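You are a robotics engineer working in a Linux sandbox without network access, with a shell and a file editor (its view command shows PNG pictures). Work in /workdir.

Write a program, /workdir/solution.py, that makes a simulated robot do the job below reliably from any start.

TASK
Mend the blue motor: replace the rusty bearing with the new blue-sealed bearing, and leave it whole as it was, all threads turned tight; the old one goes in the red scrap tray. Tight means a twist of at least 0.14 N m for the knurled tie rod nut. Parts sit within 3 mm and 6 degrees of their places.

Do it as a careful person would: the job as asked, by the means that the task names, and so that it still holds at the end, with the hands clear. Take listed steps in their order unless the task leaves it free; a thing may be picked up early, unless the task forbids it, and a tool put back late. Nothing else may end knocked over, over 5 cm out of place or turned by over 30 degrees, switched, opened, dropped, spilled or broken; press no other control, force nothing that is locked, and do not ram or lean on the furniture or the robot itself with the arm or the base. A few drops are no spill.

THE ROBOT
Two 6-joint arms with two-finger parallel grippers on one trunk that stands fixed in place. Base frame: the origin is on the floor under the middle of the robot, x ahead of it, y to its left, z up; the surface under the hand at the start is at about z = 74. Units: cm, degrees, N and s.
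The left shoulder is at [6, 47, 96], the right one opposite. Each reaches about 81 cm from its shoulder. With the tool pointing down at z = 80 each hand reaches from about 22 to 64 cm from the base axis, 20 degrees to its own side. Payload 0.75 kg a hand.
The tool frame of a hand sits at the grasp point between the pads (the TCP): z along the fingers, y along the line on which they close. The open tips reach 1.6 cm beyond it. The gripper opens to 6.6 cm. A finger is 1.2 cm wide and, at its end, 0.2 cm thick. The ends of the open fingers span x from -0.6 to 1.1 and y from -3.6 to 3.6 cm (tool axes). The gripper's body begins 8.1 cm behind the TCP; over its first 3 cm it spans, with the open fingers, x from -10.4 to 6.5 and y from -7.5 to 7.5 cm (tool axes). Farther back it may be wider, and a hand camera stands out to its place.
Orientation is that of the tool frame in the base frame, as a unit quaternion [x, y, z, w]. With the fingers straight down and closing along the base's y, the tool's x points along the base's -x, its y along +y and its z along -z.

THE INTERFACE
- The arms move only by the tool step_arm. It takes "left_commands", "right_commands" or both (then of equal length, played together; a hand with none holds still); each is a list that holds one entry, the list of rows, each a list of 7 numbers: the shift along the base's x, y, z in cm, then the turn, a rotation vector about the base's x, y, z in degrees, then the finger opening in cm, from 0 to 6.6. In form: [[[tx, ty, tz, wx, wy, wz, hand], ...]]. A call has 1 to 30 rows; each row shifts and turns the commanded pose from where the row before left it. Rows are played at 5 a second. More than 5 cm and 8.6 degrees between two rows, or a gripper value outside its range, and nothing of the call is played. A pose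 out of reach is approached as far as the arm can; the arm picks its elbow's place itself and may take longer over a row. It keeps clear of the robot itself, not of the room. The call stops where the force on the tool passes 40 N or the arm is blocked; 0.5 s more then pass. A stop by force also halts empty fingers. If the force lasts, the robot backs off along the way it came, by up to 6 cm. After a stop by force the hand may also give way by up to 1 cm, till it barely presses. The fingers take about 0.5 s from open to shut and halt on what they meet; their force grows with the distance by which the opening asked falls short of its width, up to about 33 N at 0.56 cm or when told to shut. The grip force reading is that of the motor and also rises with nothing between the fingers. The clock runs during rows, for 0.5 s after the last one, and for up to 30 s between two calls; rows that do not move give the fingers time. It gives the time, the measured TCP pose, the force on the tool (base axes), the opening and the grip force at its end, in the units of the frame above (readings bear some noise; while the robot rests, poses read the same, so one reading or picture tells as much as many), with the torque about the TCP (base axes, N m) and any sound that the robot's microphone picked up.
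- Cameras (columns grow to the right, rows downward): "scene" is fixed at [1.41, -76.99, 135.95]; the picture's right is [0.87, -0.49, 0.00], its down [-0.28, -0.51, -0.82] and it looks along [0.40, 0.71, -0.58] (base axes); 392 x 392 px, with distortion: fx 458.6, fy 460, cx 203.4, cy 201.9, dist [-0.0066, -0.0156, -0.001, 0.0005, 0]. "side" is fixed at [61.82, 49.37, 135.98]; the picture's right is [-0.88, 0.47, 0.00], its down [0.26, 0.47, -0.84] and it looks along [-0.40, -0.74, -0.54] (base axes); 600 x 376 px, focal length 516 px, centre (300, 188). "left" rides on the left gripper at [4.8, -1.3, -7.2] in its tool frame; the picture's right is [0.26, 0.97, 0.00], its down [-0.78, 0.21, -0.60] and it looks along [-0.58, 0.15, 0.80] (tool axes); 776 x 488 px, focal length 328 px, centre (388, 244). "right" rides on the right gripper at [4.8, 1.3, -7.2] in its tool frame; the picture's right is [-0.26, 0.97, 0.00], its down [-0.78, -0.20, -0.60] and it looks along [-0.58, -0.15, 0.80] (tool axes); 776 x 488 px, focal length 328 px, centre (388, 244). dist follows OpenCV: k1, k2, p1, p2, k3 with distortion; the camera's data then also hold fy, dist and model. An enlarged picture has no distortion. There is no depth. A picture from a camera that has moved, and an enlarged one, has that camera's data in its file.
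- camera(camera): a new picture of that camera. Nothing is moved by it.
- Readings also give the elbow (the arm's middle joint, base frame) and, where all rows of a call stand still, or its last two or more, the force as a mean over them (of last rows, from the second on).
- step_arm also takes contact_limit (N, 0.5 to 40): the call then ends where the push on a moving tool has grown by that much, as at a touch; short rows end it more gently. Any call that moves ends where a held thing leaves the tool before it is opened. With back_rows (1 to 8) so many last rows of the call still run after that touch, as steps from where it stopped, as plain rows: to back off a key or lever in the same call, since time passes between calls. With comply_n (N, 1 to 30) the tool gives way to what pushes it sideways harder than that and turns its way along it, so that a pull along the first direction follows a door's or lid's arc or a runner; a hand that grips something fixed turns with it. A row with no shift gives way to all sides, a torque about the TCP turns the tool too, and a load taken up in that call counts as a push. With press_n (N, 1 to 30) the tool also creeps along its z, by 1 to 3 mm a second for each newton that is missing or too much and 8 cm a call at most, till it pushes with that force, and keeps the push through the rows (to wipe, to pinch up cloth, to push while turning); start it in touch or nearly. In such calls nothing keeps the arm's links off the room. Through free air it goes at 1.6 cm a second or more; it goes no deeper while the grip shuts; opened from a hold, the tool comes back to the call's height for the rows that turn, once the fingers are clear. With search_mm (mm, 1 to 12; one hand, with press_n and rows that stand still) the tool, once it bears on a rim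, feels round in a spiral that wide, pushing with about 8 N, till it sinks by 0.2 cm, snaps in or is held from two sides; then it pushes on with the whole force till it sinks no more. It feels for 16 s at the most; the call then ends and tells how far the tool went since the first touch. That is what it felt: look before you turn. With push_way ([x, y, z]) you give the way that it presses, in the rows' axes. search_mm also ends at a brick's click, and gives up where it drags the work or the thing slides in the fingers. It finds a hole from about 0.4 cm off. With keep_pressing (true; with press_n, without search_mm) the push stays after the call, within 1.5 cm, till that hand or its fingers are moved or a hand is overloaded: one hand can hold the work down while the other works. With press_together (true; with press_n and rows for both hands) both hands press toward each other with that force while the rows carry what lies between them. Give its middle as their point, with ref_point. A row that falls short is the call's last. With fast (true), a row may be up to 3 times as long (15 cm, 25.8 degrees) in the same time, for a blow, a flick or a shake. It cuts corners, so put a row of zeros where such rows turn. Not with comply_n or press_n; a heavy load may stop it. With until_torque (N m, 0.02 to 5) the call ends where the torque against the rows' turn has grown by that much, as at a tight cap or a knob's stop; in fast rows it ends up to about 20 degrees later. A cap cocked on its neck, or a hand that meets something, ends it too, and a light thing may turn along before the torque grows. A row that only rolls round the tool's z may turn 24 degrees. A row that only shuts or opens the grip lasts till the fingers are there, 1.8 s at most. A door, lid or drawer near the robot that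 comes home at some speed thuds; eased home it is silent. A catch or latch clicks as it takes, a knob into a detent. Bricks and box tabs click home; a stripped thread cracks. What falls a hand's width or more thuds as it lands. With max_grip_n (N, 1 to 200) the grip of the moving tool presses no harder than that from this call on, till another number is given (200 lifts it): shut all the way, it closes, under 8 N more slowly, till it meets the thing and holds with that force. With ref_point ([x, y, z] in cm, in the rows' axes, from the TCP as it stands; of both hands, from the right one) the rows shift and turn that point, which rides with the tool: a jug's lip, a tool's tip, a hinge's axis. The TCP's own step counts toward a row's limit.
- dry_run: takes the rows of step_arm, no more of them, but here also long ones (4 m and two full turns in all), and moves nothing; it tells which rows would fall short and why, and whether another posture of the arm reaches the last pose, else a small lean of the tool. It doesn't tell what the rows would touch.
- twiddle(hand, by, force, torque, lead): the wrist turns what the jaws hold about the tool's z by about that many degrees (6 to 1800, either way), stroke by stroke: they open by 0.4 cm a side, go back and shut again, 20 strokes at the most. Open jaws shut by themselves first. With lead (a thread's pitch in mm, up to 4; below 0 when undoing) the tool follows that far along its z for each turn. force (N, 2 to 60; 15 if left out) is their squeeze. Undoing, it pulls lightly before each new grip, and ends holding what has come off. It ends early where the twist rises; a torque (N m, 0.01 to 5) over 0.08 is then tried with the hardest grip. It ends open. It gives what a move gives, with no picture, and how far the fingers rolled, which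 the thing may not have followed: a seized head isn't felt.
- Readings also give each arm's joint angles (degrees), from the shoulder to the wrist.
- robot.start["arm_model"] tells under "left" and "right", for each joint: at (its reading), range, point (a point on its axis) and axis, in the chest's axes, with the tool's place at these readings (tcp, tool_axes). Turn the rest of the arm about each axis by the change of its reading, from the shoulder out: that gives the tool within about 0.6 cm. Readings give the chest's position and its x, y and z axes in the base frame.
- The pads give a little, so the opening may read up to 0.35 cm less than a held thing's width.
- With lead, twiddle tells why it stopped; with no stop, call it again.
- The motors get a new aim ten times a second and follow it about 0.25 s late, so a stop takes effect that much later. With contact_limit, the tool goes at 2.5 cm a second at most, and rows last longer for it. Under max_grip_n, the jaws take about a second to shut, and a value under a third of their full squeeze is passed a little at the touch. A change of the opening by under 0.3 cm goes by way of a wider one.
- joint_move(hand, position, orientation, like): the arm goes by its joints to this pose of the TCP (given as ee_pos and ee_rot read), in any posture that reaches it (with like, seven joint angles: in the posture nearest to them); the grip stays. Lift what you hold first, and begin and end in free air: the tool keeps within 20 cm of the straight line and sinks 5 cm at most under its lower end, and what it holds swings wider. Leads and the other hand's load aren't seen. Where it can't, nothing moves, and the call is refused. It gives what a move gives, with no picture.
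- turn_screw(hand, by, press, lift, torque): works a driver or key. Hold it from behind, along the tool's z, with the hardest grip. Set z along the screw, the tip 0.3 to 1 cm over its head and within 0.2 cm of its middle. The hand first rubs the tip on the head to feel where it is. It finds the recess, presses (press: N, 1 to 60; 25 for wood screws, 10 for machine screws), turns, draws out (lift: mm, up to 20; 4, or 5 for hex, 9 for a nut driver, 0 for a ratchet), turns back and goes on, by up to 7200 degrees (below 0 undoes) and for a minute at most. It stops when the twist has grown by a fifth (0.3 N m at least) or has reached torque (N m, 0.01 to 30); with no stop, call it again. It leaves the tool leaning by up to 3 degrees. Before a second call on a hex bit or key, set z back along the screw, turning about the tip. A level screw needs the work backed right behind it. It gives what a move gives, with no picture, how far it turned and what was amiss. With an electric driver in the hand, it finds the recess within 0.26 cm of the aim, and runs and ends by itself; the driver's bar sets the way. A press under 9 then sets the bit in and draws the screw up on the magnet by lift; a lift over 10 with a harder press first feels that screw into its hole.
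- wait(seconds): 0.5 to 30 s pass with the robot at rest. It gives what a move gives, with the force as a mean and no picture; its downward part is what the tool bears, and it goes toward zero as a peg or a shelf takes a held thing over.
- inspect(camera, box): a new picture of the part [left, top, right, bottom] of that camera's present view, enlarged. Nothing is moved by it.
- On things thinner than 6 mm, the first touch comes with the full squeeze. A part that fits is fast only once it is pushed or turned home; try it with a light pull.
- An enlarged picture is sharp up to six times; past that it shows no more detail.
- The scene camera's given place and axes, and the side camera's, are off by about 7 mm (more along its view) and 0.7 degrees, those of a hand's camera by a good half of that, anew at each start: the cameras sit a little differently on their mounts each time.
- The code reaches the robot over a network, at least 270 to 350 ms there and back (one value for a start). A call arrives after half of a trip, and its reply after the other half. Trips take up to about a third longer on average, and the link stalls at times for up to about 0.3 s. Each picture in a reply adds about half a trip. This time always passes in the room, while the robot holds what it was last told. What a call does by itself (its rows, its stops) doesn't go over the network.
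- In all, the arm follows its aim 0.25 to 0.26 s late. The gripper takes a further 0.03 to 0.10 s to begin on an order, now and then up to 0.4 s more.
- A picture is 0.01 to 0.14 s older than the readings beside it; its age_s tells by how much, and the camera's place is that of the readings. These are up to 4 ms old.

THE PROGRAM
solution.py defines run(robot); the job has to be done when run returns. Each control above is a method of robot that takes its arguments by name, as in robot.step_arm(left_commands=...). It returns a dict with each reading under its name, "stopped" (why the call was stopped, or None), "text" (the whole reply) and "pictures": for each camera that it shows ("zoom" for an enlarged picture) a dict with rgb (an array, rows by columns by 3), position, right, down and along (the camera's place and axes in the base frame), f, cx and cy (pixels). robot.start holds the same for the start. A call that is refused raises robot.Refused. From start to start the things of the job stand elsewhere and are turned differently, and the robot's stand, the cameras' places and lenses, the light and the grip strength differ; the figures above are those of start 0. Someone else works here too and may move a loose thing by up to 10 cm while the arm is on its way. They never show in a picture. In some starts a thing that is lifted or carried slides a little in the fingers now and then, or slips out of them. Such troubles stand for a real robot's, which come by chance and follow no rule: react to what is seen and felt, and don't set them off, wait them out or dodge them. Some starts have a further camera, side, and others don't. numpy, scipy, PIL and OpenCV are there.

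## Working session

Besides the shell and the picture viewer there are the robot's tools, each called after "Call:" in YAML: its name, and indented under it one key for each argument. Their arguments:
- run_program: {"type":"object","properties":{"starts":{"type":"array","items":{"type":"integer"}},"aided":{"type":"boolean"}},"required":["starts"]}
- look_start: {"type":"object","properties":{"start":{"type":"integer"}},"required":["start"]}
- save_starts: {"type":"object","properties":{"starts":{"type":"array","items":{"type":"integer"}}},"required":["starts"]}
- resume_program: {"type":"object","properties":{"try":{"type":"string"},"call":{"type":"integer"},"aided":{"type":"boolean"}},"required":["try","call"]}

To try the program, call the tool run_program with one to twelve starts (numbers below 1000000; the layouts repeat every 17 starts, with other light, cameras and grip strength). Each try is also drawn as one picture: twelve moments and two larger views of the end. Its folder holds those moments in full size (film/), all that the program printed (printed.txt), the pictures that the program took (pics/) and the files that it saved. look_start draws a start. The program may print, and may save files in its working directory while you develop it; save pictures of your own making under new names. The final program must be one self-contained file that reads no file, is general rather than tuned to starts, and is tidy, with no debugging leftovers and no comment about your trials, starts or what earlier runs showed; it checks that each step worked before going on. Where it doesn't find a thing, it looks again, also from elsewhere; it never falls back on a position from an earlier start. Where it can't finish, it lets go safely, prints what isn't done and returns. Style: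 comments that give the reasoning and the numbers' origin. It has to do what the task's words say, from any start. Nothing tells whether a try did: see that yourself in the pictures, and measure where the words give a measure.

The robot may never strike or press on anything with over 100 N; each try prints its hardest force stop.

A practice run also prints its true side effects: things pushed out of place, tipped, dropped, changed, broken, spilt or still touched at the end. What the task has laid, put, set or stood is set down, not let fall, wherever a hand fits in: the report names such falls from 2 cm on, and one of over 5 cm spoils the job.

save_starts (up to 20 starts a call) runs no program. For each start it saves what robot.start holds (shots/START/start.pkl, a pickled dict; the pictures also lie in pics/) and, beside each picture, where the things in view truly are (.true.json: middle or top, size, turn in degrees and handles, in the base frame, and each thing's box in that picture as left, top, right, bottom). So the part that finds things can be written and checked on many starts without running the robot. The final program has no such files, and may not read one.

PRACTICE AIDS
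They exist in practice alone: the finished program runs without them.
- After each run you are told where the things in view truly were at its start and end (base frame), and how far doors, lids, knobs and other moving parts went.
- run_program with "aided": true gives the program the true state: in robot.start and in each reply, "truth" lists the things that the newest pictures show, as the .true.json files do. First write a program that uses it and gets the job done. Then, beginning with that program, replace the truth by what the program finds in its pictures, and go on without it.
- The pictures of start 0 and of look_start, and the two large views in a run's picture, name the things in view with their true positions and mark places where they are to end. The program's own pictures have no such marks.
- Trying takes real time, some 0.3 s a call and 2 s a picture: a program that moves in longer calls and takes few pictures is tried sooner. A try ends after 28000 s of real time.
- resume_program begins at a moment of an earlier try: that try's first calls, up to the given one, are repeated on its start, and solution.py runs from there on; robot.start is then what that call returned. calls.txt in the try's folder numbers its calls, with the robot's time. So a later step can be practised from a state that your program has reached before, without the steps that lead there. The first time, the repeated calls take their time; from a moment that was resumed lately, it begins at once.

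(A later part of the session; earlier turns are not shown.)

```bash
cd /workdir && cat dev/mode.txt && wc -l src/* && cat dev/hook.py
```

```text
rim1
    57 src/a_head.py
   181 src/b_arm.py
   128 src/c_view.py
   151 src/d_fit.py
   257 src/e_shapes.py
   115 src/f_hand.py
   119 src/g_bench.py
   793 src/h_job.py
  1801 total
# dev only: logs what the program does beside the truth
import pickle,traceback,builtins,time,functools
np.set_printoptions(suppress=True,precision=2,linewidth=220)
def _log(*a):
    with open('log.txt','a') as f: builtins.print(*a,file=f)
class _Spy:
    def __init__(s,r): s._r=r;s.start=r.start;s.Refused=r.Refused;s.n=0;s.truth=r.start.get('truth');s.clock=0;s.pics=[];s.calls=[];s.fits=[]
    def __getattr__(s,name):
        f=getattr(s._r,name)
        def g(**k):
            r=f(**k);s.n+=1;s.truth=r.get('truth');s.clock=r.get('clock',s.clock)
            if name in('camera','inspect'):
                for c,p in r['pictures'].items():
                    q=dict(p);q['rgb']=cv2.imencode('.jpg',np.asarray(p['rgb'])[...,::-1],[cv2.IMWRITE_JPEG_QUALITY,95,cv2.IMWRITE_JPEG_SAMPLING_FACTOR,cv2.IMWRITE_JPEG_SAMPLING_FACTOR_444])[1];s.pics.append(dict(n=s.n,cam=k.get('camera'),pic=q,truth=s.truth))
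                line=f"{s.n} {name} {k} pic{len(s.pics)-1}"
            else:
                side=k.get('hand') or ('left' if 'left_commands' in k else 'right')
                rows=k.get(side+'_commands',[[]])[0];d=np.sum(rows,0)[:6].round(2).tolist() if rows else ''
                o={a:b for a,b in k.items() if 'commands' not in a and a not in('hand','position','orientation','like') and b!=200}
                ex=[l for l in r['text'].split('\n') if l and not l.startswith(('left','right','chest','clock','stopped','stops so','truth'))]
                line=f"{s.n} {side[0]} t{r.get('clock')} n{len(rows)} {d} {round(rows[-1][6],2) if rows else name} {o or ''} -> {r.get(side+'_ee_pos')} F{r.get(side+'_mean force',r.get(side+'_force'))} Tz{r.get(side+'_ft_torque',[0,0,0])[2]} w{r.get(side+'_gripper_width')} g{r.get(side+'_gripper_force')} {r.get('stopped') or ''} {ex or ''} {_tr(s,_cur[0]) if _cur[0] else ''}"
                s.calls.append(dict(n=s.n,name=name,k=k,r={a:b for a,b in r.items() if a not in('pictures','text')}))
                if r.get('stopped') or ex: _log('      !',s.n,(r.get('stopped') or '')[:110],ex)
            _log('        ',line) if 0 else open('spy.txt','a').write(line+'\n')
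            return r
        return g
def print(*a):_log('>>>',*a,_tr(_S[0],_cur[0]) if _cur[0] else '');builtins.print(*a)
_NAMES={'cowl':'cowl','fan':'cream fan','nut':'nut','end shield':'shield','rusty bearing':'rusty','new bearing':'sealed','scrap tray':'scrap tray','open motor':'blue motor'}
_cur=[None];_S=[None];_depth=[0]
def _truth(s,part):
    T=[t for t in (s.truth or []) if _NAMES[part.shape.name] in t['name'] and 'centre' in t]
    if not T:return None
    ref=part.pose.place if part.pose else np.zeros(3)
    for h in _S[1].hands if len(_S)>1 else []:
        if h.part is part: ref=h.place
    return min(T,key=lambda t:norm(np.array(t['centre'])-ref))
def _tr(s,part):
    t=_truth(s,part)
    return f"T{t['centre']} y{t['yaw']} t{t['tilt']}" if t else 'T-'
def _fmt(x):
    if isinstance(x,Pose):return f"{x.place} y{heading(x.rot[:,0]):.1f} t{x.tilt():.1f} q{x.quality:.2f}"
    if isinstance(x,Part):return x.shape.name
    if isinstance(x,Hand):return x.side
    if isinstance(x,(list,tuple)):return '['+','.join(map(_fmt,x))+']'
    if isinstance(x,float):return '%.2f'%x
    if isinstance(x,View):return 'view'
    return str(x)
def _wrap(name,before):
    if not hasattr(Job,name):return
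    f=getattr(Job,name)
    def g(self,*a,**k):
        s=_S[0];part=next((x for x in a if isinstance(x,Part)),None) or next((x.part for x in a if isinstance(x,Hand)),None)
        hand=next((x for x in a if isinstance(x,Hand)),None)
        if part:_cur[0]=part
        ind='  '*_depth[0]
        if before:_log(f"{ind}[{s.n} t{s.clock:.0f}] {name} {_fmt(a)}")
        _depth[0]+=1;g0=hand.grasp if hand else None
        try:r=f(self,*a,**k)
        finally:_depth[0]-=1
        ex=''
        if name.startswith('examine'):ex=f"{_fmt(part.pose) if r else ''} slant{turn_vector(hand.slant(hand.place)[0])[:2]} {_tr(s,part)} pic{len(s.pics)-1} fits{[round(float(x['pose'].quality),2) for x in s.fits if x['pic']==len(s.pics)-1]}"
        if name=='measure_hold' and hand.grasp:d=hand.grasp.inverse();ex=f"inhand{d.place} turn{turn_vector(d.rot@g0.rot)} {_tr(s,part)} pic{len(s.pics)-1}"
        if name=='twist':ex=f"g{s.calls[-1]['r'][hand.side+'_gripper_force']} {_tr(s,_cur[0])}"
        if name in('sink','release'):ex=f"F{hand.force.round(0)} {_tr(s,part)}"
        if name=='survey':ex=f"leaflet {_fmt(self.bench.leaflet)} tray {_fmt(self.bench.tray.pose)} {_tr(s,self.bench.tray)} new {_fmt(self.bench.new.pose)} cams {[(h.camera.place-h.stated_camera.place,round(h.camera.quality,2)) for h in self.hands]}"
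        if name=='approach' and r:ex=f"roll {hand.roll(hand.tool):.0f} lean {180-hand.tool.tilt():.1f} stretch {hand.stretch(hand.tool):.1f} miss {hand.place-(part.pose@a[2]).place}"
        if not before or ex:_log(f"{ind}[{s.n} t{s.clock:.0f}] {name} {_fmt(part) if part else ''} -> {_fmt(r)} {ex}")
        return r
    g.__name__=name;setattr(Job,name,g)
for _n in('remove','fit','scrap','search','unscrew','screw_on','insert','set_down','survey','tighten','let_go','upend','make_room'):_wrap(_n,True)
for _n in('examine','examine_fallen','measure_hold','sink','release','sighting','approach','twist'):_wrap(_n,False)
_fit0=fit_shape
def fit_shape(view,shape,guess,*a,**k):
    p=_fit0(view,shape,guess,*a,**k);s=_S[0];J=_S[1] if len(_S)>1 else None
    cam=s.pics[-1]['cam'];h=[h for h in J.hands if h.side==cam]
    if h:s.fits.append(dict(pic=len(s.pics)-1,shape=shape.name,guess=guess,pose=p,args=a,camera=Pose(view.place,view.axes.T),tool=h[0].tool,slant=h[0].slant(h[0].place)[0],width=h[0].width,held=h[0].part is not None))
    return p
_init0=Job.__init__
def _init(self,*a):_S.append(self);_init0(self,*a)
Job.__init__=_init
_run0=run
def run(robot):
    s=_S[0]=_Spy(robot);t=time.process_time()
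    try:_run0(s)
    except BaseException:_log(traceback.format_exc());builtins.print('CRASH',traceback.format_exc()[-300:])
    finally:
        _log('END t',s.clock,'calls',s.n,'pics',len(s.pics),'cpu %.0f'%(time.process_time()-t))
        P=lambda p:(p.place,p.rot,p.quality)
        pickle.dump(dict(pics=s.pics,calls=s.calls,fits=[{k:P(v) if isinstance(v,Pose) else v for k,v in f.items()} for f in s.fits]),open('spy.pkl','wb'))
_MODE=open('/workdir/dev/mode.txt').read().split()
if len(_MODE):exec(compile(open('/workdir/dev/'+_MODE[0]+'.py').read(),_MODE[0],'exec'))
```

```bash
cd /workdir && cat src/g_bench.py
```

```text
# ==================== What is where

TABLE = 74.0
# The robot's own platform reaches to this x and z, as far as its dry runs keep the hands off it.
PLATFORM_EDGE, PLATFORM_TOP = 19.0, 83.0
# The motor without its cowl, as (radius, height): foot, housing with terminal box, housing, tie rods, shaft.
MOTOR_BODIES = ((10.0, 0.8), (9.3, 8.5), (6.6, 10.0), (4.8, 12.0), (1.5, 15.0))
SHAFT_TOP = 15.0
ASKEW = 7.0   # more than the readings' slant: a part that seems to lean this much does lean


class Part:
    """A loose thing and what is known about it."""

    def __init__(self, shape, pose=None, on_motor=False):
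        self.shape, self.pose, self.on_motor = shape, pose, on_motor
        self.seat = None       # its pose on the motor
        self.hand = None       # the hand that measured that pose, and so must put it back
        self.last = None       # where it was before it got lost
        self.fallen = False    # it may lie any way round
        self.pinched = False   # it has fallen over, and is taken by its thin edge
        self.concession = 0.0  # how much of the usual room is given up, as no hand gets at it otherwise
        self.undone = 0.0      # of a nut: degrees from tight
        self.free = False      # of a nut: it should be off its thread
        self.started = False   # of a nut: it is being screwed on

    def seated(self):
        """Whether it stands on its shaft or rod, not just anywhere on the motor."""
        return self.on_motor and self.pose.tilt() < ASKEW and (
            not self.seat or norm((self.pose.place - self.seat.place)[:2]) < 1.0)

    def widths(self):
        """The least and the most that the opening reads when it is held."""
        # Empty fingers read 0 and an edge 0.2 to 0.6, but a pinch may take in a blade or a rib as well.
        return (0.1, 1.5) if self.pinched else (self.shape.width - 0.3, self.shape.width + 0.3)

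    def opening(self):
        """0.6 cm of room on either side: three times the error of an aimed move."""
        return self.widths()[1] + 0.9

    def hull(self, margin=0.0, pose=None):
        """Corners of a prism round it."""
        radius = self.shape.radius + margin
        return (pose or self.pose).at(np.vstack([circle(radius, 0.0, 12), circle(radius, self.shape.height, 12)]))


class Bench:
    """What stands on the table, and where there is room."""

    def __init__(self):
        self.motor = self.leaflet = None
        self.tray, self.new = Part(TRAY), Part(NEW_BEARING)
        self.parts = [self.tray, self.new]
        self.views = []   # overviews of the table before any part is set on it

    def bodies(self, without=(), motor=True):
        """Upright cylinders (foot, radius, top) round all but the leaflet; without the motor, its nuts still count."""
        bodies = []
        for part in self.parts:
            if part.pose and part not in without and (motor or not part.on_motor or part.shape is NUT):
                middle, hull = part.shape.middle(part.pose), part.hull()
                bodies.append((np.r_[middle[:2], hull[:, 2].min()],
                               np.linalg.norm((hull - middle)[:, :2], axis=1).max(), hull[:, 2].max()))
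        if motor:
            bodies += [(self.motor.place, radius, self.motor.place[2] + top) for radius, top in MOTOR_BODIES]
        return bodies

    def gap(self, points, bodies):
        """How far these points keep from the bodies, the robot's platform, the tray's walls and the leaflet."""
        gaps = [np.maximum(np.linalg.norm((points - foot)[:, :2], axis=1) - radius, points[:, 2] - top)
                for foot, radius, top in bodies]
        # The robot keeps itself off its platform, so an overlap there does no harm and counts for little.
        platform = np.maximum(points[:, 0] - PLATFORM_EDGE, points[:, 2] - PLATFORM_TOP)
        gaps.append(np.maximum(platform, platform / 4))
        if self.tray.pose:
            x, y, z = np.abs(self.tray.pose.inverse().at(points)).T
            gaps.append(np.maximum(np.abs(np.maximum(x - 6.0, y - 5.0)) - 0.8, z - TRAY.height))
        if self.leaflet:   # its face leans back by 29 degrees from a foot 10 cm before its middle
            x, y, z = self.leaflet.inverse().at(points).T
            gaps.append(np.maximum(0.49 * z - 0.87 * (x + 10.0), np.abs(y) - 23.0))
        return float(np.min(gaps))

    def clear_height(self, start, end, hanging, radius, without):
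        """How high the TCP must be between two places, with a load that hangs so far under it."""
        # All with 1.5 cm to spare. What stands beside the way, within 14 cm, concerns only the gripper's body,
        # which begins over 5 cm above the TCP.
        height, way = TABLE + hanging + 1.5, (end - start)[:2]
        for foot, body_radius, top in self.bodies(without):
            share = np.clip((foot - start)[:2] @ way / max(way @ way, 1e-6), 0.0, 1.0)
            gap = norm((foot - start)[:2] - share * way) - body_radius
            if gap < max(14.0, radius + 1.5):
                height = max(height, top + 1.5 + (hanging if gap < radius + 1.5 else -5.0))
        return height

    def mask(self, view, part):
        """Leave out of a picture the known things that hide the table or may be taken for this part."""
        view = copy(view)
        view.open = view.open.copy()
        for foot, radius, top in self.bodies([part]):
            # A nut may lie close to, or on, a flat part; the terminal box fills little of its cylinder.
            low = top < foot[2] + (4.0 if part.shape is NUT and radius > 3.0 else 0.9)
            if not low and radius != MOTOR_BODIES[1][0]:
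                view.cover(foot + np.vstack([circle(radius + 0.3, 0.0, 12), circle(radius + 0.3, top - foot[2], 12)]))
        if self.leaflet:
            view.cover(self.leaflet.at([(x, y, z) for y in (-23, 23) for x, z in ((-8.3, 3), (10, 0), (5, 28))]))
        return view

    def bare(self, place, radius):
        """Whether the overviews showed nothing but table round this place."""
        points = place + np.vstack([circle(ring_, 0.0, int(5 * ring_)) for ring_ in np.arange(0.7, radius, 1.0)])
        bare = np.zeros(len(points), bool)
        for view in self.views:
            image, around = view.blurred(0.8), view.project(grid(self.motor.place, [24, 24, 0], 3.0))
            table = np.median(sample(image, around)[view.shows(around)], axis=0)
            pixels = view.project(points)
            ratio = np.log((sample(image, pixels) + 12.0) / (table + 12.0))
            # Bare table has the colour of most of the picture, though shade may darken it by a third.
            bare |= view.shows(pixels) & (np.ptp(ratio, axis=1) < 0.12) & (np.abs(ratio.mean(axis=1)) < 0.45)
        return bare.mean() > 0.97
```

```bash
cd /workdir && sed -n 1,400p src/h_job.py
```

```text
# ==================== The job

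# Where the parts sit, measured on the motor: the feet of cowl, fan and shield over the table, those of nuts and
# bearing over the shield's, the tie rods' distance from the shaft. They only tell where to look first.
COWL_FOOT, FAN_FOOT, SHIELD_FOOT, NUT_FOOT, BEARING_FOOT, ROD_RADIUS = 9.6, 12.9, 10.0, 0.6, 0.4, 4.5
TRAY_FLOOR = 0.4

YAWS = np.arange(0.0, 360.0, 15.0)
# Fingers that point outward add to the reach; pointing inward, they get at what lies close to the shoulder.
LEANS = (0.0, 4.0, 8.0, 12.0, 16.0, 20.0, 25.0, 30.0, 36.0, 42.0, -8.0, -16.0, -25.0, -36.0)
MOST_LEAN_AT_MOTOR = 25.0    # with more, a part that meets its seat swings about the pads
LEAN_RANGE = (-38.0, 46.0)   # at the table; with more, the gripper's body or its camera comes down on it
# Places round the motor to search from. A view from 29 cm up, rolled three ways, covers about 25 cm round each.
LOOKOUTS = np.array([(0, 0, 0), (-14, 0, 0), (14, 0, 0), *((x, y, 0) for x in (-12, 12) for y in (-48, -22, 22, 48))])

STROKE = 286.0      # twelve rows of roll, 30 degrees short of the wrist's stops at either end
THREAD = 2150.0     # degrees from tight till the nut is free: six turns
NUT_PITCH = 0.08    # that of an M5 thread
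NUT_REST = 0.45     # how high over its seat a loose nut stands on the end of the thread
NUT_ROLL = 90.0     # for a look at a nut the camera stands to the side of the arm
TIGHT = 0.14        # the task's figure
WRIST_FRICTION = 0.04   # what the twist reads with a nut that runs freely


def pecks(shape):
    """Small shifts round a seat, the nearest first. The shield is also turned, as it must meet both tie rods."""
    shifts = [np.zeros(3), *circle(shape.play, 0.0, 4), *circle(1.2 * shape.play, 0.0, 4) @ turn(UP * 45.0),
              *circle(2.2 * shape.play, 0.0, 7)]
    spins = [0.0, 0.0, 2.0, -2.0, 0.0] if shape is SHIELD else [0.0]
    return [(shift, spins[k % len(spins)]) for k, shift in enumerate(shifts)]


@dataclass
class Upending:
    """One way to take a fallen part and put it down again."""

    drawback: float
    bite: np.ndarray      # where the pads meet it
    rot: np.ndarray       # the tool at taking it
    aligned: np.ndarray   # the tool that would hold it, as it lies, in the way that it settles between the pads
    put: np.ndarray       # the tool at putting it down, but for a turn about the vertical
    stands: bool          # whether it then stands upright
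    pinch: bool = False   # whether it is taken by its thin edge


class Job:
    """The steps of the repair, and the moves and looks that they are made of."""

    def __init__(self, robot):
        self.robot, self.bench = robot, Bench()
        self.hands = [Hand(robot, "left"), Hand(robot, "right")]
        self.worker = None   # the hand nearer to the motor; the other takes what lies beyond its reach
        self.to_do = ([f"remove the {shape.name}" for shape in (COWL, FAN, NUT, NUT, SHIELD)]
                      + [f"scrap the {OLD_BEARING.name}"]
                      + [f"fit the {shape.name}" for shape in (NEW_BEARING, SHIELD, NUT, NUT, FAN, COWL)])

    # ---- moving about

    def rest(self, hand):
        """Move a hand aside, to 30 cm over the table before its own shoulder."""
        if hand.resting:
            return
        tool = hand.upright(hand.chain.shoulder * [0.0, 0.75, 0.0] + [28.0, 0.0, 104.0])
        if self.bench.motor:
            self.travel(hand, tool)
        else:
            hand.jump(tool.place, tool.rot)
        hand.resting = True

    def travel(self, hand, tool, opening=None, within=None):
        """Up as far as need be, across, and down to a pose, with the other hand out of the way."""
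        hanging, radius, length = 1.9, 5.0, 3.0   # the empty fingers: under the TCP, round it, and at the most
        if hand.part:
            hull = hand.part.hull(pose=hand.tool @ hand.grasp.inverse()) - hand.place
            hanging, radius = max(hanging, -hull[:, 2].min()), max(radius, hand.part.shape.radius + 1.0)
            length = max(length, np.linalg.norm(hull, axis=1).max())
        if min(hand.tool.tilt(), tool.tilt()) < 180.0 - MOST_LEAN_AT_MOTOR - 2.0:
            hanging, radius = length, 18.0   # a hand that leans far sweeps low with its body and swings its load
        height = self.bench.clear_height(hand.place, tool.place, hanging, radius, [hand.part])
        if hand.place[2] < height - 0.4:
            hand.go(hand.tool.shifted(UP * (height - hand.place[2])), pace=2.0)
        # The shortest way to a far-off orientation may lead the wrist through its stop, so go by way of upright.
        if hand.tool.rot[:, 2] @ tool.rot[:, 2] < np.cos(np.radians(45.0)):
            hand.go(hand.upright(hand.place, hand.roll(hand.tool)))
        roll = hand.roll(tool) - hand.roll(hand.tool)
        if abs(roll) > 100.0:
            hand.grip(hand.opening, 0, roll, 15.0 if hand.part else 23.9)
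        if tool.place[2] < height - 0.4:
            hand.go(tool.shifted(UP * (height - tool.place[2])), opening=opening)
        hand.go(tool, opening=opening, within=within)

    def other(self, hand):
        return self.hands[hand is self.hands[0]]

    def use(self, hand):
        """Give this hand the room to work."""
        self.rest(self.other(hand))
        return hand

    def nearest_hand(self, place):
        """The worker is preferred by 2 cm, which saves a change of hands."""
        return min(self.hands, key=lambda hand: hand.distance(place) - (hand is self.worker) * 2.0)

    # ---- planning

    def effort(self, hand, part, tool, at_seat):
        """What speaks against holding a part with the tool in this pose; infinite where it can't be done."""
        bench, shape, table = self.bench, part.shape, self.bench.motor.place[2]
        if at_seat and shape is NUT:   # nothing stands round a nut that the rolling fingers could meet
            return abs(hand.roll(tool) - NUT_ROLL) / 30.0
        # The hand must also reach high enough over this place to carry the part over the shaft.
        top = table + SHAFT_TOP + 2.0 + shape.tip + 1.6
        stretches = hand.stretch(tool), hand.stretch(tool.shifted(UP * (top - tool.place[2])))
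        if max(stretches) > min(EASY_REACH + part.concession, FULL_REACH) or min(stretches) < LEAST_REACH:
            return np.inf
        bend, roll = hand.wrist_angles(tool)
        if abs(roll) > 140.0 or not 12.0 < bend < 115.0:   # the stops are at 175 and 126; at 0 the wrist is singular
            return np.inf
        on_top = at_seat or tool.place[2] > table + SHIELD_FOOT and norm((tool.place - bench.motor.place)[:2]) < 8.0
        bodies = bench.bodies([part, bench.tray], not on_top)
        if on_top and not at_seat:   # it has fallen onto the motor: keep off the shield's boss and the shaft
            bodies += [(bench.motor.place, 2.1, table + 12.0), (bench.motor.place, 0.6, table + SHAFT_TOP)]
        body, fingers = tool.at(BODY), tool.at(finger_points(part.opening()))
        gap = min(bench.gap(np.vstack([fingers, body]), bodies), body[:, 2].min() - table - 0.8)
        # The bodies are drawn generously, so they may be grazed; 2 cm of room or more costs nothing.
        return np.inf if gap < -0.3 - part.concession else (roll / 90.0) ** 2 + 2.0 * max(0.0, 2.0 - gap) ** 2

    def plan(self, hand, part, goal=None, to_motor=False, pose=None):
        """The best (effort, hand, grasp) that also lets the hand put the part at a goal. Upright is best."""
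        shape, seated, pose = part.shape, not pose and part.seated(), pose or part.pose
        best = (np.inf, hand, shape.grasp(hand.azimuth(pose.place) - heading(pose.rot[:, 0]), 0.0))
        for lean in LEANS:
            if abs(lean) / 5.0 > best[0]:
                continue
            if (seated or to_motor) and abs(lean) > (0.0 if shape is NUT else MOST_LEAN_AT_MOTOR):
                continue
            grasps = [shape.grasp(yaw, lean) for yaw in YAWS]
            efforts = abs(lean) / 5.0 + np.array([self.effort(hand, part, pose @ grasp, seated) for grasp in grasps])
            if goal and efforts.min() < best[0]:
                there = np.array([self.effort(hand, part, goal @ grasp, to_motor) for grasp in grasps])
                efforts += np.min([np.roll(there, -int(spin / 15.0)) + extra
                                   for spin, extra in self.spins(shape, to_motor)], axis=0)
            if efforts.min() < best[0]:
                best = (efforts.min(), hand, grasps[np.argmin(efforts)])
        return best

    @staticmethod
    def spins(shape, on_motor):
        """The turns that a part may be put down with, each with what speaks against it."""
        if on_motor and shape.period:   # its other symmetric turns look the same, but it is best left as it was
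            return [(spin, 6.0 * (spin != 0)) for spin in np.arange(0.0, 360.0, shape.period)]
        return [(spin, 0.0) for spin in YAWS]

    def best_turn(self, hand, goal, on_motor, next_grasps=()):
        """The effort of putting the held part at a goal, and that goal, turned as suits the hand best."""
        turns = []
        for spin, extra in self.spins(hand.part.shape, on_motor):
            now, *later = (self.effort(hand, hand.part, goal.spun(spin) @ grasp, on_motor)
                           for grasp in (hand.grasp, *next_grasps))
            turns.append((extra + now + np.minimum(later, 30.0).sum(), goal.spun(spin)))   # later grasps are a wish
        return min(turns, key=lambda pair: pair[0])

    def free_spot(self, hand, taker, goal=None, to_motor=False, next_grasps=()):
        """A bare place on the table for the held part, from which the taker can fetch it and put it at a goal."""
        bench, part = self.bench, hand.part
        room = max(part.shape.radius, 4.5) + 2.5   # the open fingers need 4.5 cm round them
        other = self.other(hand)
        fallen = [each.pose.place for each in bench.parts if each.fallen and each.pose and each is not part]

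        def drawback(place):
            # Near the motor is best, but 18 cm keep the gripper's body off it. A part may be moved by 10 cm, and
            # should then still lie clear of the platform. An upright tool works well 31 to 52 cm from its shoulder.
            crowding = sum(max(0.0, room + radius - norm((place - foot)[:2]))
                           for foot, radius, _ in bench.bodies([part]))
            crowding += sum(max(0.0, 18.0 - norm(place - each)) for each in (bench.motor.place, *fallen))
            crowding += max(0.0, PLATFORM_EDGE + 10.0 - place[0])
            far = sum(max(0.0, each.distance(place) - 52.0) for each in (hand, taker))
            near = max(0.0, 31.0 - hand.distance(place))
            # Leave the ground that both hands reach for parts that pass from one to the other.
            in_the_way = max(0.0, 72.0 - other.distance(place)) * (taker is hand)
            return norm(place - bench.motor.place) + 6.0 * crowding + 1.5 * (far + near) + in_the_way

        best = (np.inf, None)
        for place in sorted(grid(bench.motor.place, [32, 36, 0], 2.0), key=drawback)[:500]:
            if drawback(place) > best[0]:
                break
            if bench.bare(place, part.shape.radius + 1.5):
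                effort, pose = self.best_turn(hand, Pose(place), False, next_grasps)
                if taker is not hand and effort + drawback(place) < best[0]:
                    effort += self.plan(taker, part, goal, to_motor, pose)[0]
                if effort + drawback(place) < best[0]:
                    best = (effort + drawback(place), pose)
        if not best[1]:
            raise Trouble(f"there is no room for the {part.shape.name}")
        return best[1]

    # ---- looking

    def fixed_views(self):
        """New pictures from the fixed cameras that there are."""
        return [View(self.robot.camera(camera=name)["pictures"][name])
                for name in ("scene", "side") if name in self.robot.start["pictures"]]

    def look_out(self, hand, place, roll=0.0):
        """Bring the open hand high over a place, or as near it as it gets."""
        outward = (place - hand.chain.shoulder) * [1.0, 1.0, 0.0]
        place = place * [1.0, 1.0, 0.0] + outward * (np.clip(norm(outward), 32.0, 50.0) / norm(outward) - 1.0)
        self.travel(self.use(hand), hand.upright(place + UP * 103.0, roll), opening=6.6)

    def overviews(self, hand, place):
        """Pictures all round a place."""
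        for roll in (0.0, 120.0, -120.0):
            self.look_out(hand, place, roll)
            yield hand.view()

    def examine(self, hand, part, reach, spin_doubt=180.0):
        """Measure a resting part within reach of where it is thought to be, and level the hand by it."""
        if part.fallen:
            return self.examine_fallen(hand, part, reach)
        if part.shape in BEARINGS and part.seated() and reach > 1.0:   # it hardly stands out against the windings
            seat = self.bearing_seat(hand, part.pose)
            if not seat:
                return False
            part.pose, reach = seat, 0.3
        shape, view = part.shape, hand.view(part.hull(reach))
        if hand.part:
            view.cover(hand.part.hull(0.3, hand.tool @ hand.grasp.inverse()))
        shaft = [(0.6, 0.0, self.bench.motor.place[2] + SHAFT_TOP - part.pose.place[2])]
        solids = shaft if part.on_motor and shape in (SHIELD, *BEARINGS) else []
        found = spot([view], shape, grid(part.pose.place, [reach, reach, 0.0], scan_step(shape))).place
        # The outline gives the line of sight better than the depth along it; the fit starts from several places.
        ray = (found - view.place) / norm(found - view.place)
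        places = [part.pose.place, found, found + 0.8 * ray, found - 0.8 * ray, *found + circle(0.45, 0.0, 4)]
        levels = 0.0 if solids and shape.radius < 2.0 else shape.levels   # the shaft hides too much of a bearing
        doubt = np.hypot(hand.slant(hand.place)[1], 1.0) if levels else 0.5
        pose = best_fit(fit_shape(view, shape, Pose(place, part.pose.rot), doubt, spin_doubt, solids)
                        for place in places)
        if pose.quality < SEEN or pose.tilt() > 2.0 * doubt + 1.5:
            return False
        part.pose = hand.level(pose, levels)
        return True

    def examine_fallen(self, hand, part, reach):
        """Measure a part that may lie any way round."""
        shape, step = part.shape, scan_step(part.shape)
        middle, depth = shape.middle(part.pose), 2.0 if part.on_motor else 0.5
        view = hand.view(middle + grid(0.0, np.ones(3), 1.0) * (shape.radius + np.array([reach, reach, depth])))
        twins = [twin for twin in self.bench.parts if twin.shape is shape and twin is not part and twin.pose]
        for twin in twins:   # one nut must not be taken for the other
            view.cover(twin.hull(0.5))
        middle = middle - shape.rise(part.pose.tilt())
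        if shape is NUT or shape in BEARINGS and part.on_motor:   # spotted as if upright, to narrow a costly search
            foot = UP * shape.height / 2
            middle, reach = spot([view], shape, grid(middle - foot, [reach, reach, 0.0], step)).place + foot, 1.0
        if shape is NUT:
            rounds = [(LEANING_TILTS + NUT_TILTS[1:], 10.0) if part.on_motor else (NUT_TILTS, 2.0)]
        else:   # an upright part fits its bare body too, so that is tried last
            upset = UPSET_TILTS[:1] if shape in BEARINGS else UPSET_TILTS
            rounds = [(LEANING_TILTS, 10.0)] + [(upset, 6.0)] * (not part.on_motor)
        middles = grid(middle, [reach, reach, depth], step)
        pose = best_fit(fit_fallen(view, shape, middles, tilts, doubt) for tilts, doubt in rounds)
        needed = SURE + 0.07 * (shape is not NUT and by_body(shape, pose.tilt()))   # other round things fit a body
        if pose.quality < needed or any(norm(pose.place - twin.pose.place) < 1.5 for twin in twins):
            return False
        part.pose = pose.spun_toward(part.pose, shape.period * (pose.tilt() < UPSET))
        return True

    def bearing_seat(self, hand, guess):
        """The bearing's place on the shaft, from the ring of copper windings round it."""
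        stator = Part(STATOR, guess)
        return stator.pose if self.examine(hand, stator, 2.5) else None

    def sighting(self, part, views):
        """Where a part that lies on the table shows in these pictures."""
        shape = part.shape
        # All of the table that a hand reaches; beyond 55 cm from the camera, a nut is too few pixels wide.
        places = grid(np.array([48.0, 0.0, self.bench.motor.place[2]]), [30.0, 85.0, 0.0], scan_step(shape))
        places = places[np.linalg.norm((places - views[-1].place)[:, :2], axis=1) < 55.0]
        views = [self.bench.mask(view, part) for view in views]
        poses = (spot(views, each, places) for each in [shape] + [on_rim(shape)] * (shape in BEARINGS))
        return next((pose for pose in poses if pose.quality > 0.45), None)   # a whole outline scores about 1 a view

    def recognise(self, hand, view, part, last):
        """Try the likely places of a lost part: its seat, elsewhere on the motor, where it shows on the table."""
        motor, seen = self.bench.motor.place, self.sighting(part, [view])
        if part.shape is TRAY:
            part.pose = seen
            return bool(seen)
        guesses = [(Pose(seen.place, last.upright().rot), False, True, part.shape.stray())] if seen else []
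        if part.seat and norm((hand.place - motor)[:2]) < 16.0:
            top = Pose([*motor[:2], part.seat.place[2]], last.upright().rot)
            guesses = [(part.seat, True, False, 1.5), (top, True, True, 6.0)] + guesses
        for guess, on_motor, fallen, reach in guesses:
            trial = copy(part)
            trial.pose, trial.on_motor, trial.fallen = guess, on_motor, fallen
            if self.examine(hand, trial, reach) and trial.pose.quality > SURE:
                part.pose, part.on_motor, part.fallen = trial.pose, on_motor, fallen
                return True
        return False

    def search(self, part):
        """Look for a part that has fallen or been moved: round where it was last, then all over the bench."""
        last = part.last = part.pose or part.last or self.bench.motor
        part.pose, part.started = None, False
        lookouts = sorted(self.bench.motor.place + LOOKOUTS, key=lambda place: norm(place - last.place))
        for place in [last.place, *lookouts]:
            hand = self.nearest_hand(place)
            if any(self.recognise(hand, view, part, last) for view in self.overviews(hand, place)):
                return
        raise Trouble(f"the {part.shape.name} is nowhere to be seen")

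    def survey(self):
        """Find the motor, the leaflet, the tray and the new bearing. Gives the cowl."""
        bench = self.bench
        for hand in self.hands:
            self.rest(hand)
            if hand.camera.quality < 0.8:   # something dark lay behind the fingers in the first picture
                picture = self.robot.camera(camera=hand.side)["pictures"][hand.side]
                hand.camera = max(hand.camera, find_camera(picture, hand.stated_camera, hand.width),
                                  key=lambda pose: pose.quality)
        fixed = self.fixed_views()
        views = fixed + [View(picture) for picture in self.robot.start["pictures"].values()]
        # The motor is sought wherever the hands reach, then measured closely by its cowl.
        bench.motor = spot(views, MOTOR, grid(np.array([42.0, 0.0, TABLE]), [22.0, 40.0, 0.0], 1.0))
        hand = self.worker = min(self.hands, key=lambda hand: hand.distance(bench.motor.place + [0.0, 4.0, 0.0]))
        cowl = self.add(COWL, bench.motor.shifted(UP * COWL_FOOT))
        for shift in (np.zeros(3), *circle(7.0, 0.0, 4)):
            cowl.pose = bench.motor.shifted(shift + UP * COWL_FOOT)
            self.travel(hand, cowl.pose @ self.plan(hand, cowl)[2] @ Pose([2.0, 0.0, -10.0]))
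            if self.examine(hand, cowl, 9.0):
                break
        else:
            raise Trouble("the motor is nowhere to be seen")
        bench.motor = Pose(cowl.pose.place - UP * COWL_FOOT)
        bench.views = fixed + list(self.overviews(hand, bench.motor.place))
        other = self.other(hand)   # it first looks at the cowl too, which levels it
        self.look_out(other, bench.motor.place)
        self.examine(other, copy(cowl), 4.0)
        bench.views.append(other.view())
        leaflet = spot(bench.views, LEAFLET, grid(bench.motor.place + [26.0, 0.0, 0.0], [18.0, 45.0, 0.0], 1.2))
        bench.leaflet = leaflet if leaflet.quality > 0.5 else None
        for part in (bench.tray, bench.new):
            part.pose = self.sighting(part, bench.views)
            if not part.pose:
                self.search(part)
        return cowl

    def add(self, shape, pose):
        """Note a part that has come to light on the motor."""
        part = Part(shape, pose, on_motor=True)
        self.bench.parts.append(part)
        return part

    # ---- taking and putting

    def approach(self, hand, part, grasp):
        """Bring the open fingers round a part. False if it isn't as it was thought to be.

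        It is measured from some way off and again from just above, since it may be moved in between. A part that
        lies far from its planned pose needs a new plan.
        """
        shape, planned = part.shape, part.pose
        opening, hover = part.opening(), shape.height - shape.tip + 0.9
        self.travel(self.use(hand), planned @ grasp @ Pose([0.0, 0.0, -5.0 - shape.radius / 2]), opening)
        if not self.examine(hand, part, 1.5 if part.on_motor else 4.0):
            self.search(part)
            return False
        if norm(part.pose.place - planned.place) > 2.5 or norm(turn_vector(planned.rot.T @ part.pose.rot)) > 15.0:
            return False
        # Two looks agree that it has come to stand upright. A nut is too small to tell a slight lean by.
        if part.fallen and part.pose.tilt() < (ASKEW if shape is NUT else 3.0):
            part.pose, part.fallen = part.pose.upright(), False
        hand.go(part.pose @ grasp @ Pose([0.0, 0.0, -hover]), within=0.2)
        seen = part.pose
        if not self.examine(hand, part, 0.8, 8.0):
            return False
        if norm(part.pose.place - seen.place) > 0.6 or norm(turn_vector(seen.rot.T @ part.pose.rot)) > 10.0:
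            return False
        if part.on_motor and not part.seat:
            part.seat = part.pose
        hand.go(part.pose @ grasp, within=0.15, pace=1.0)
        return True

    def close(self, hand, part, grasp):
        """Shut the fingers, and check by their opening that they hold the part."""
        hand.grip(0.0, 4)
        if not hand.holds(part):
            raise Trouble(f"the fingers shut to {hand.width:.1f} cm, not on the {part.shape.name}")
        hand.part, hand.grasp = part, grasp

    def fetch(self, part, hands, goal=None, to_motor=False):
        """Lift a part with one of these hands so that it can put it at a goal, if need be by way of the table."""
        for _ in range(10):
            self.locate(part)
            takers = [part.hand] if part.on_motor and part.hand else self.hands
            plans = [self.plan(hand, part, goal, to_motor) for hand in takers if hand in hands]
            effort, hand, grasp = min(plans + [(np.inf, None, None)], key=lambda plan: plan[0])
            direct = effort < np.inf
            if not direct:
                effort, hand, grasp = min((self.plan(hand, part) for hand in takers), key=lambda plan: plan[0])
```

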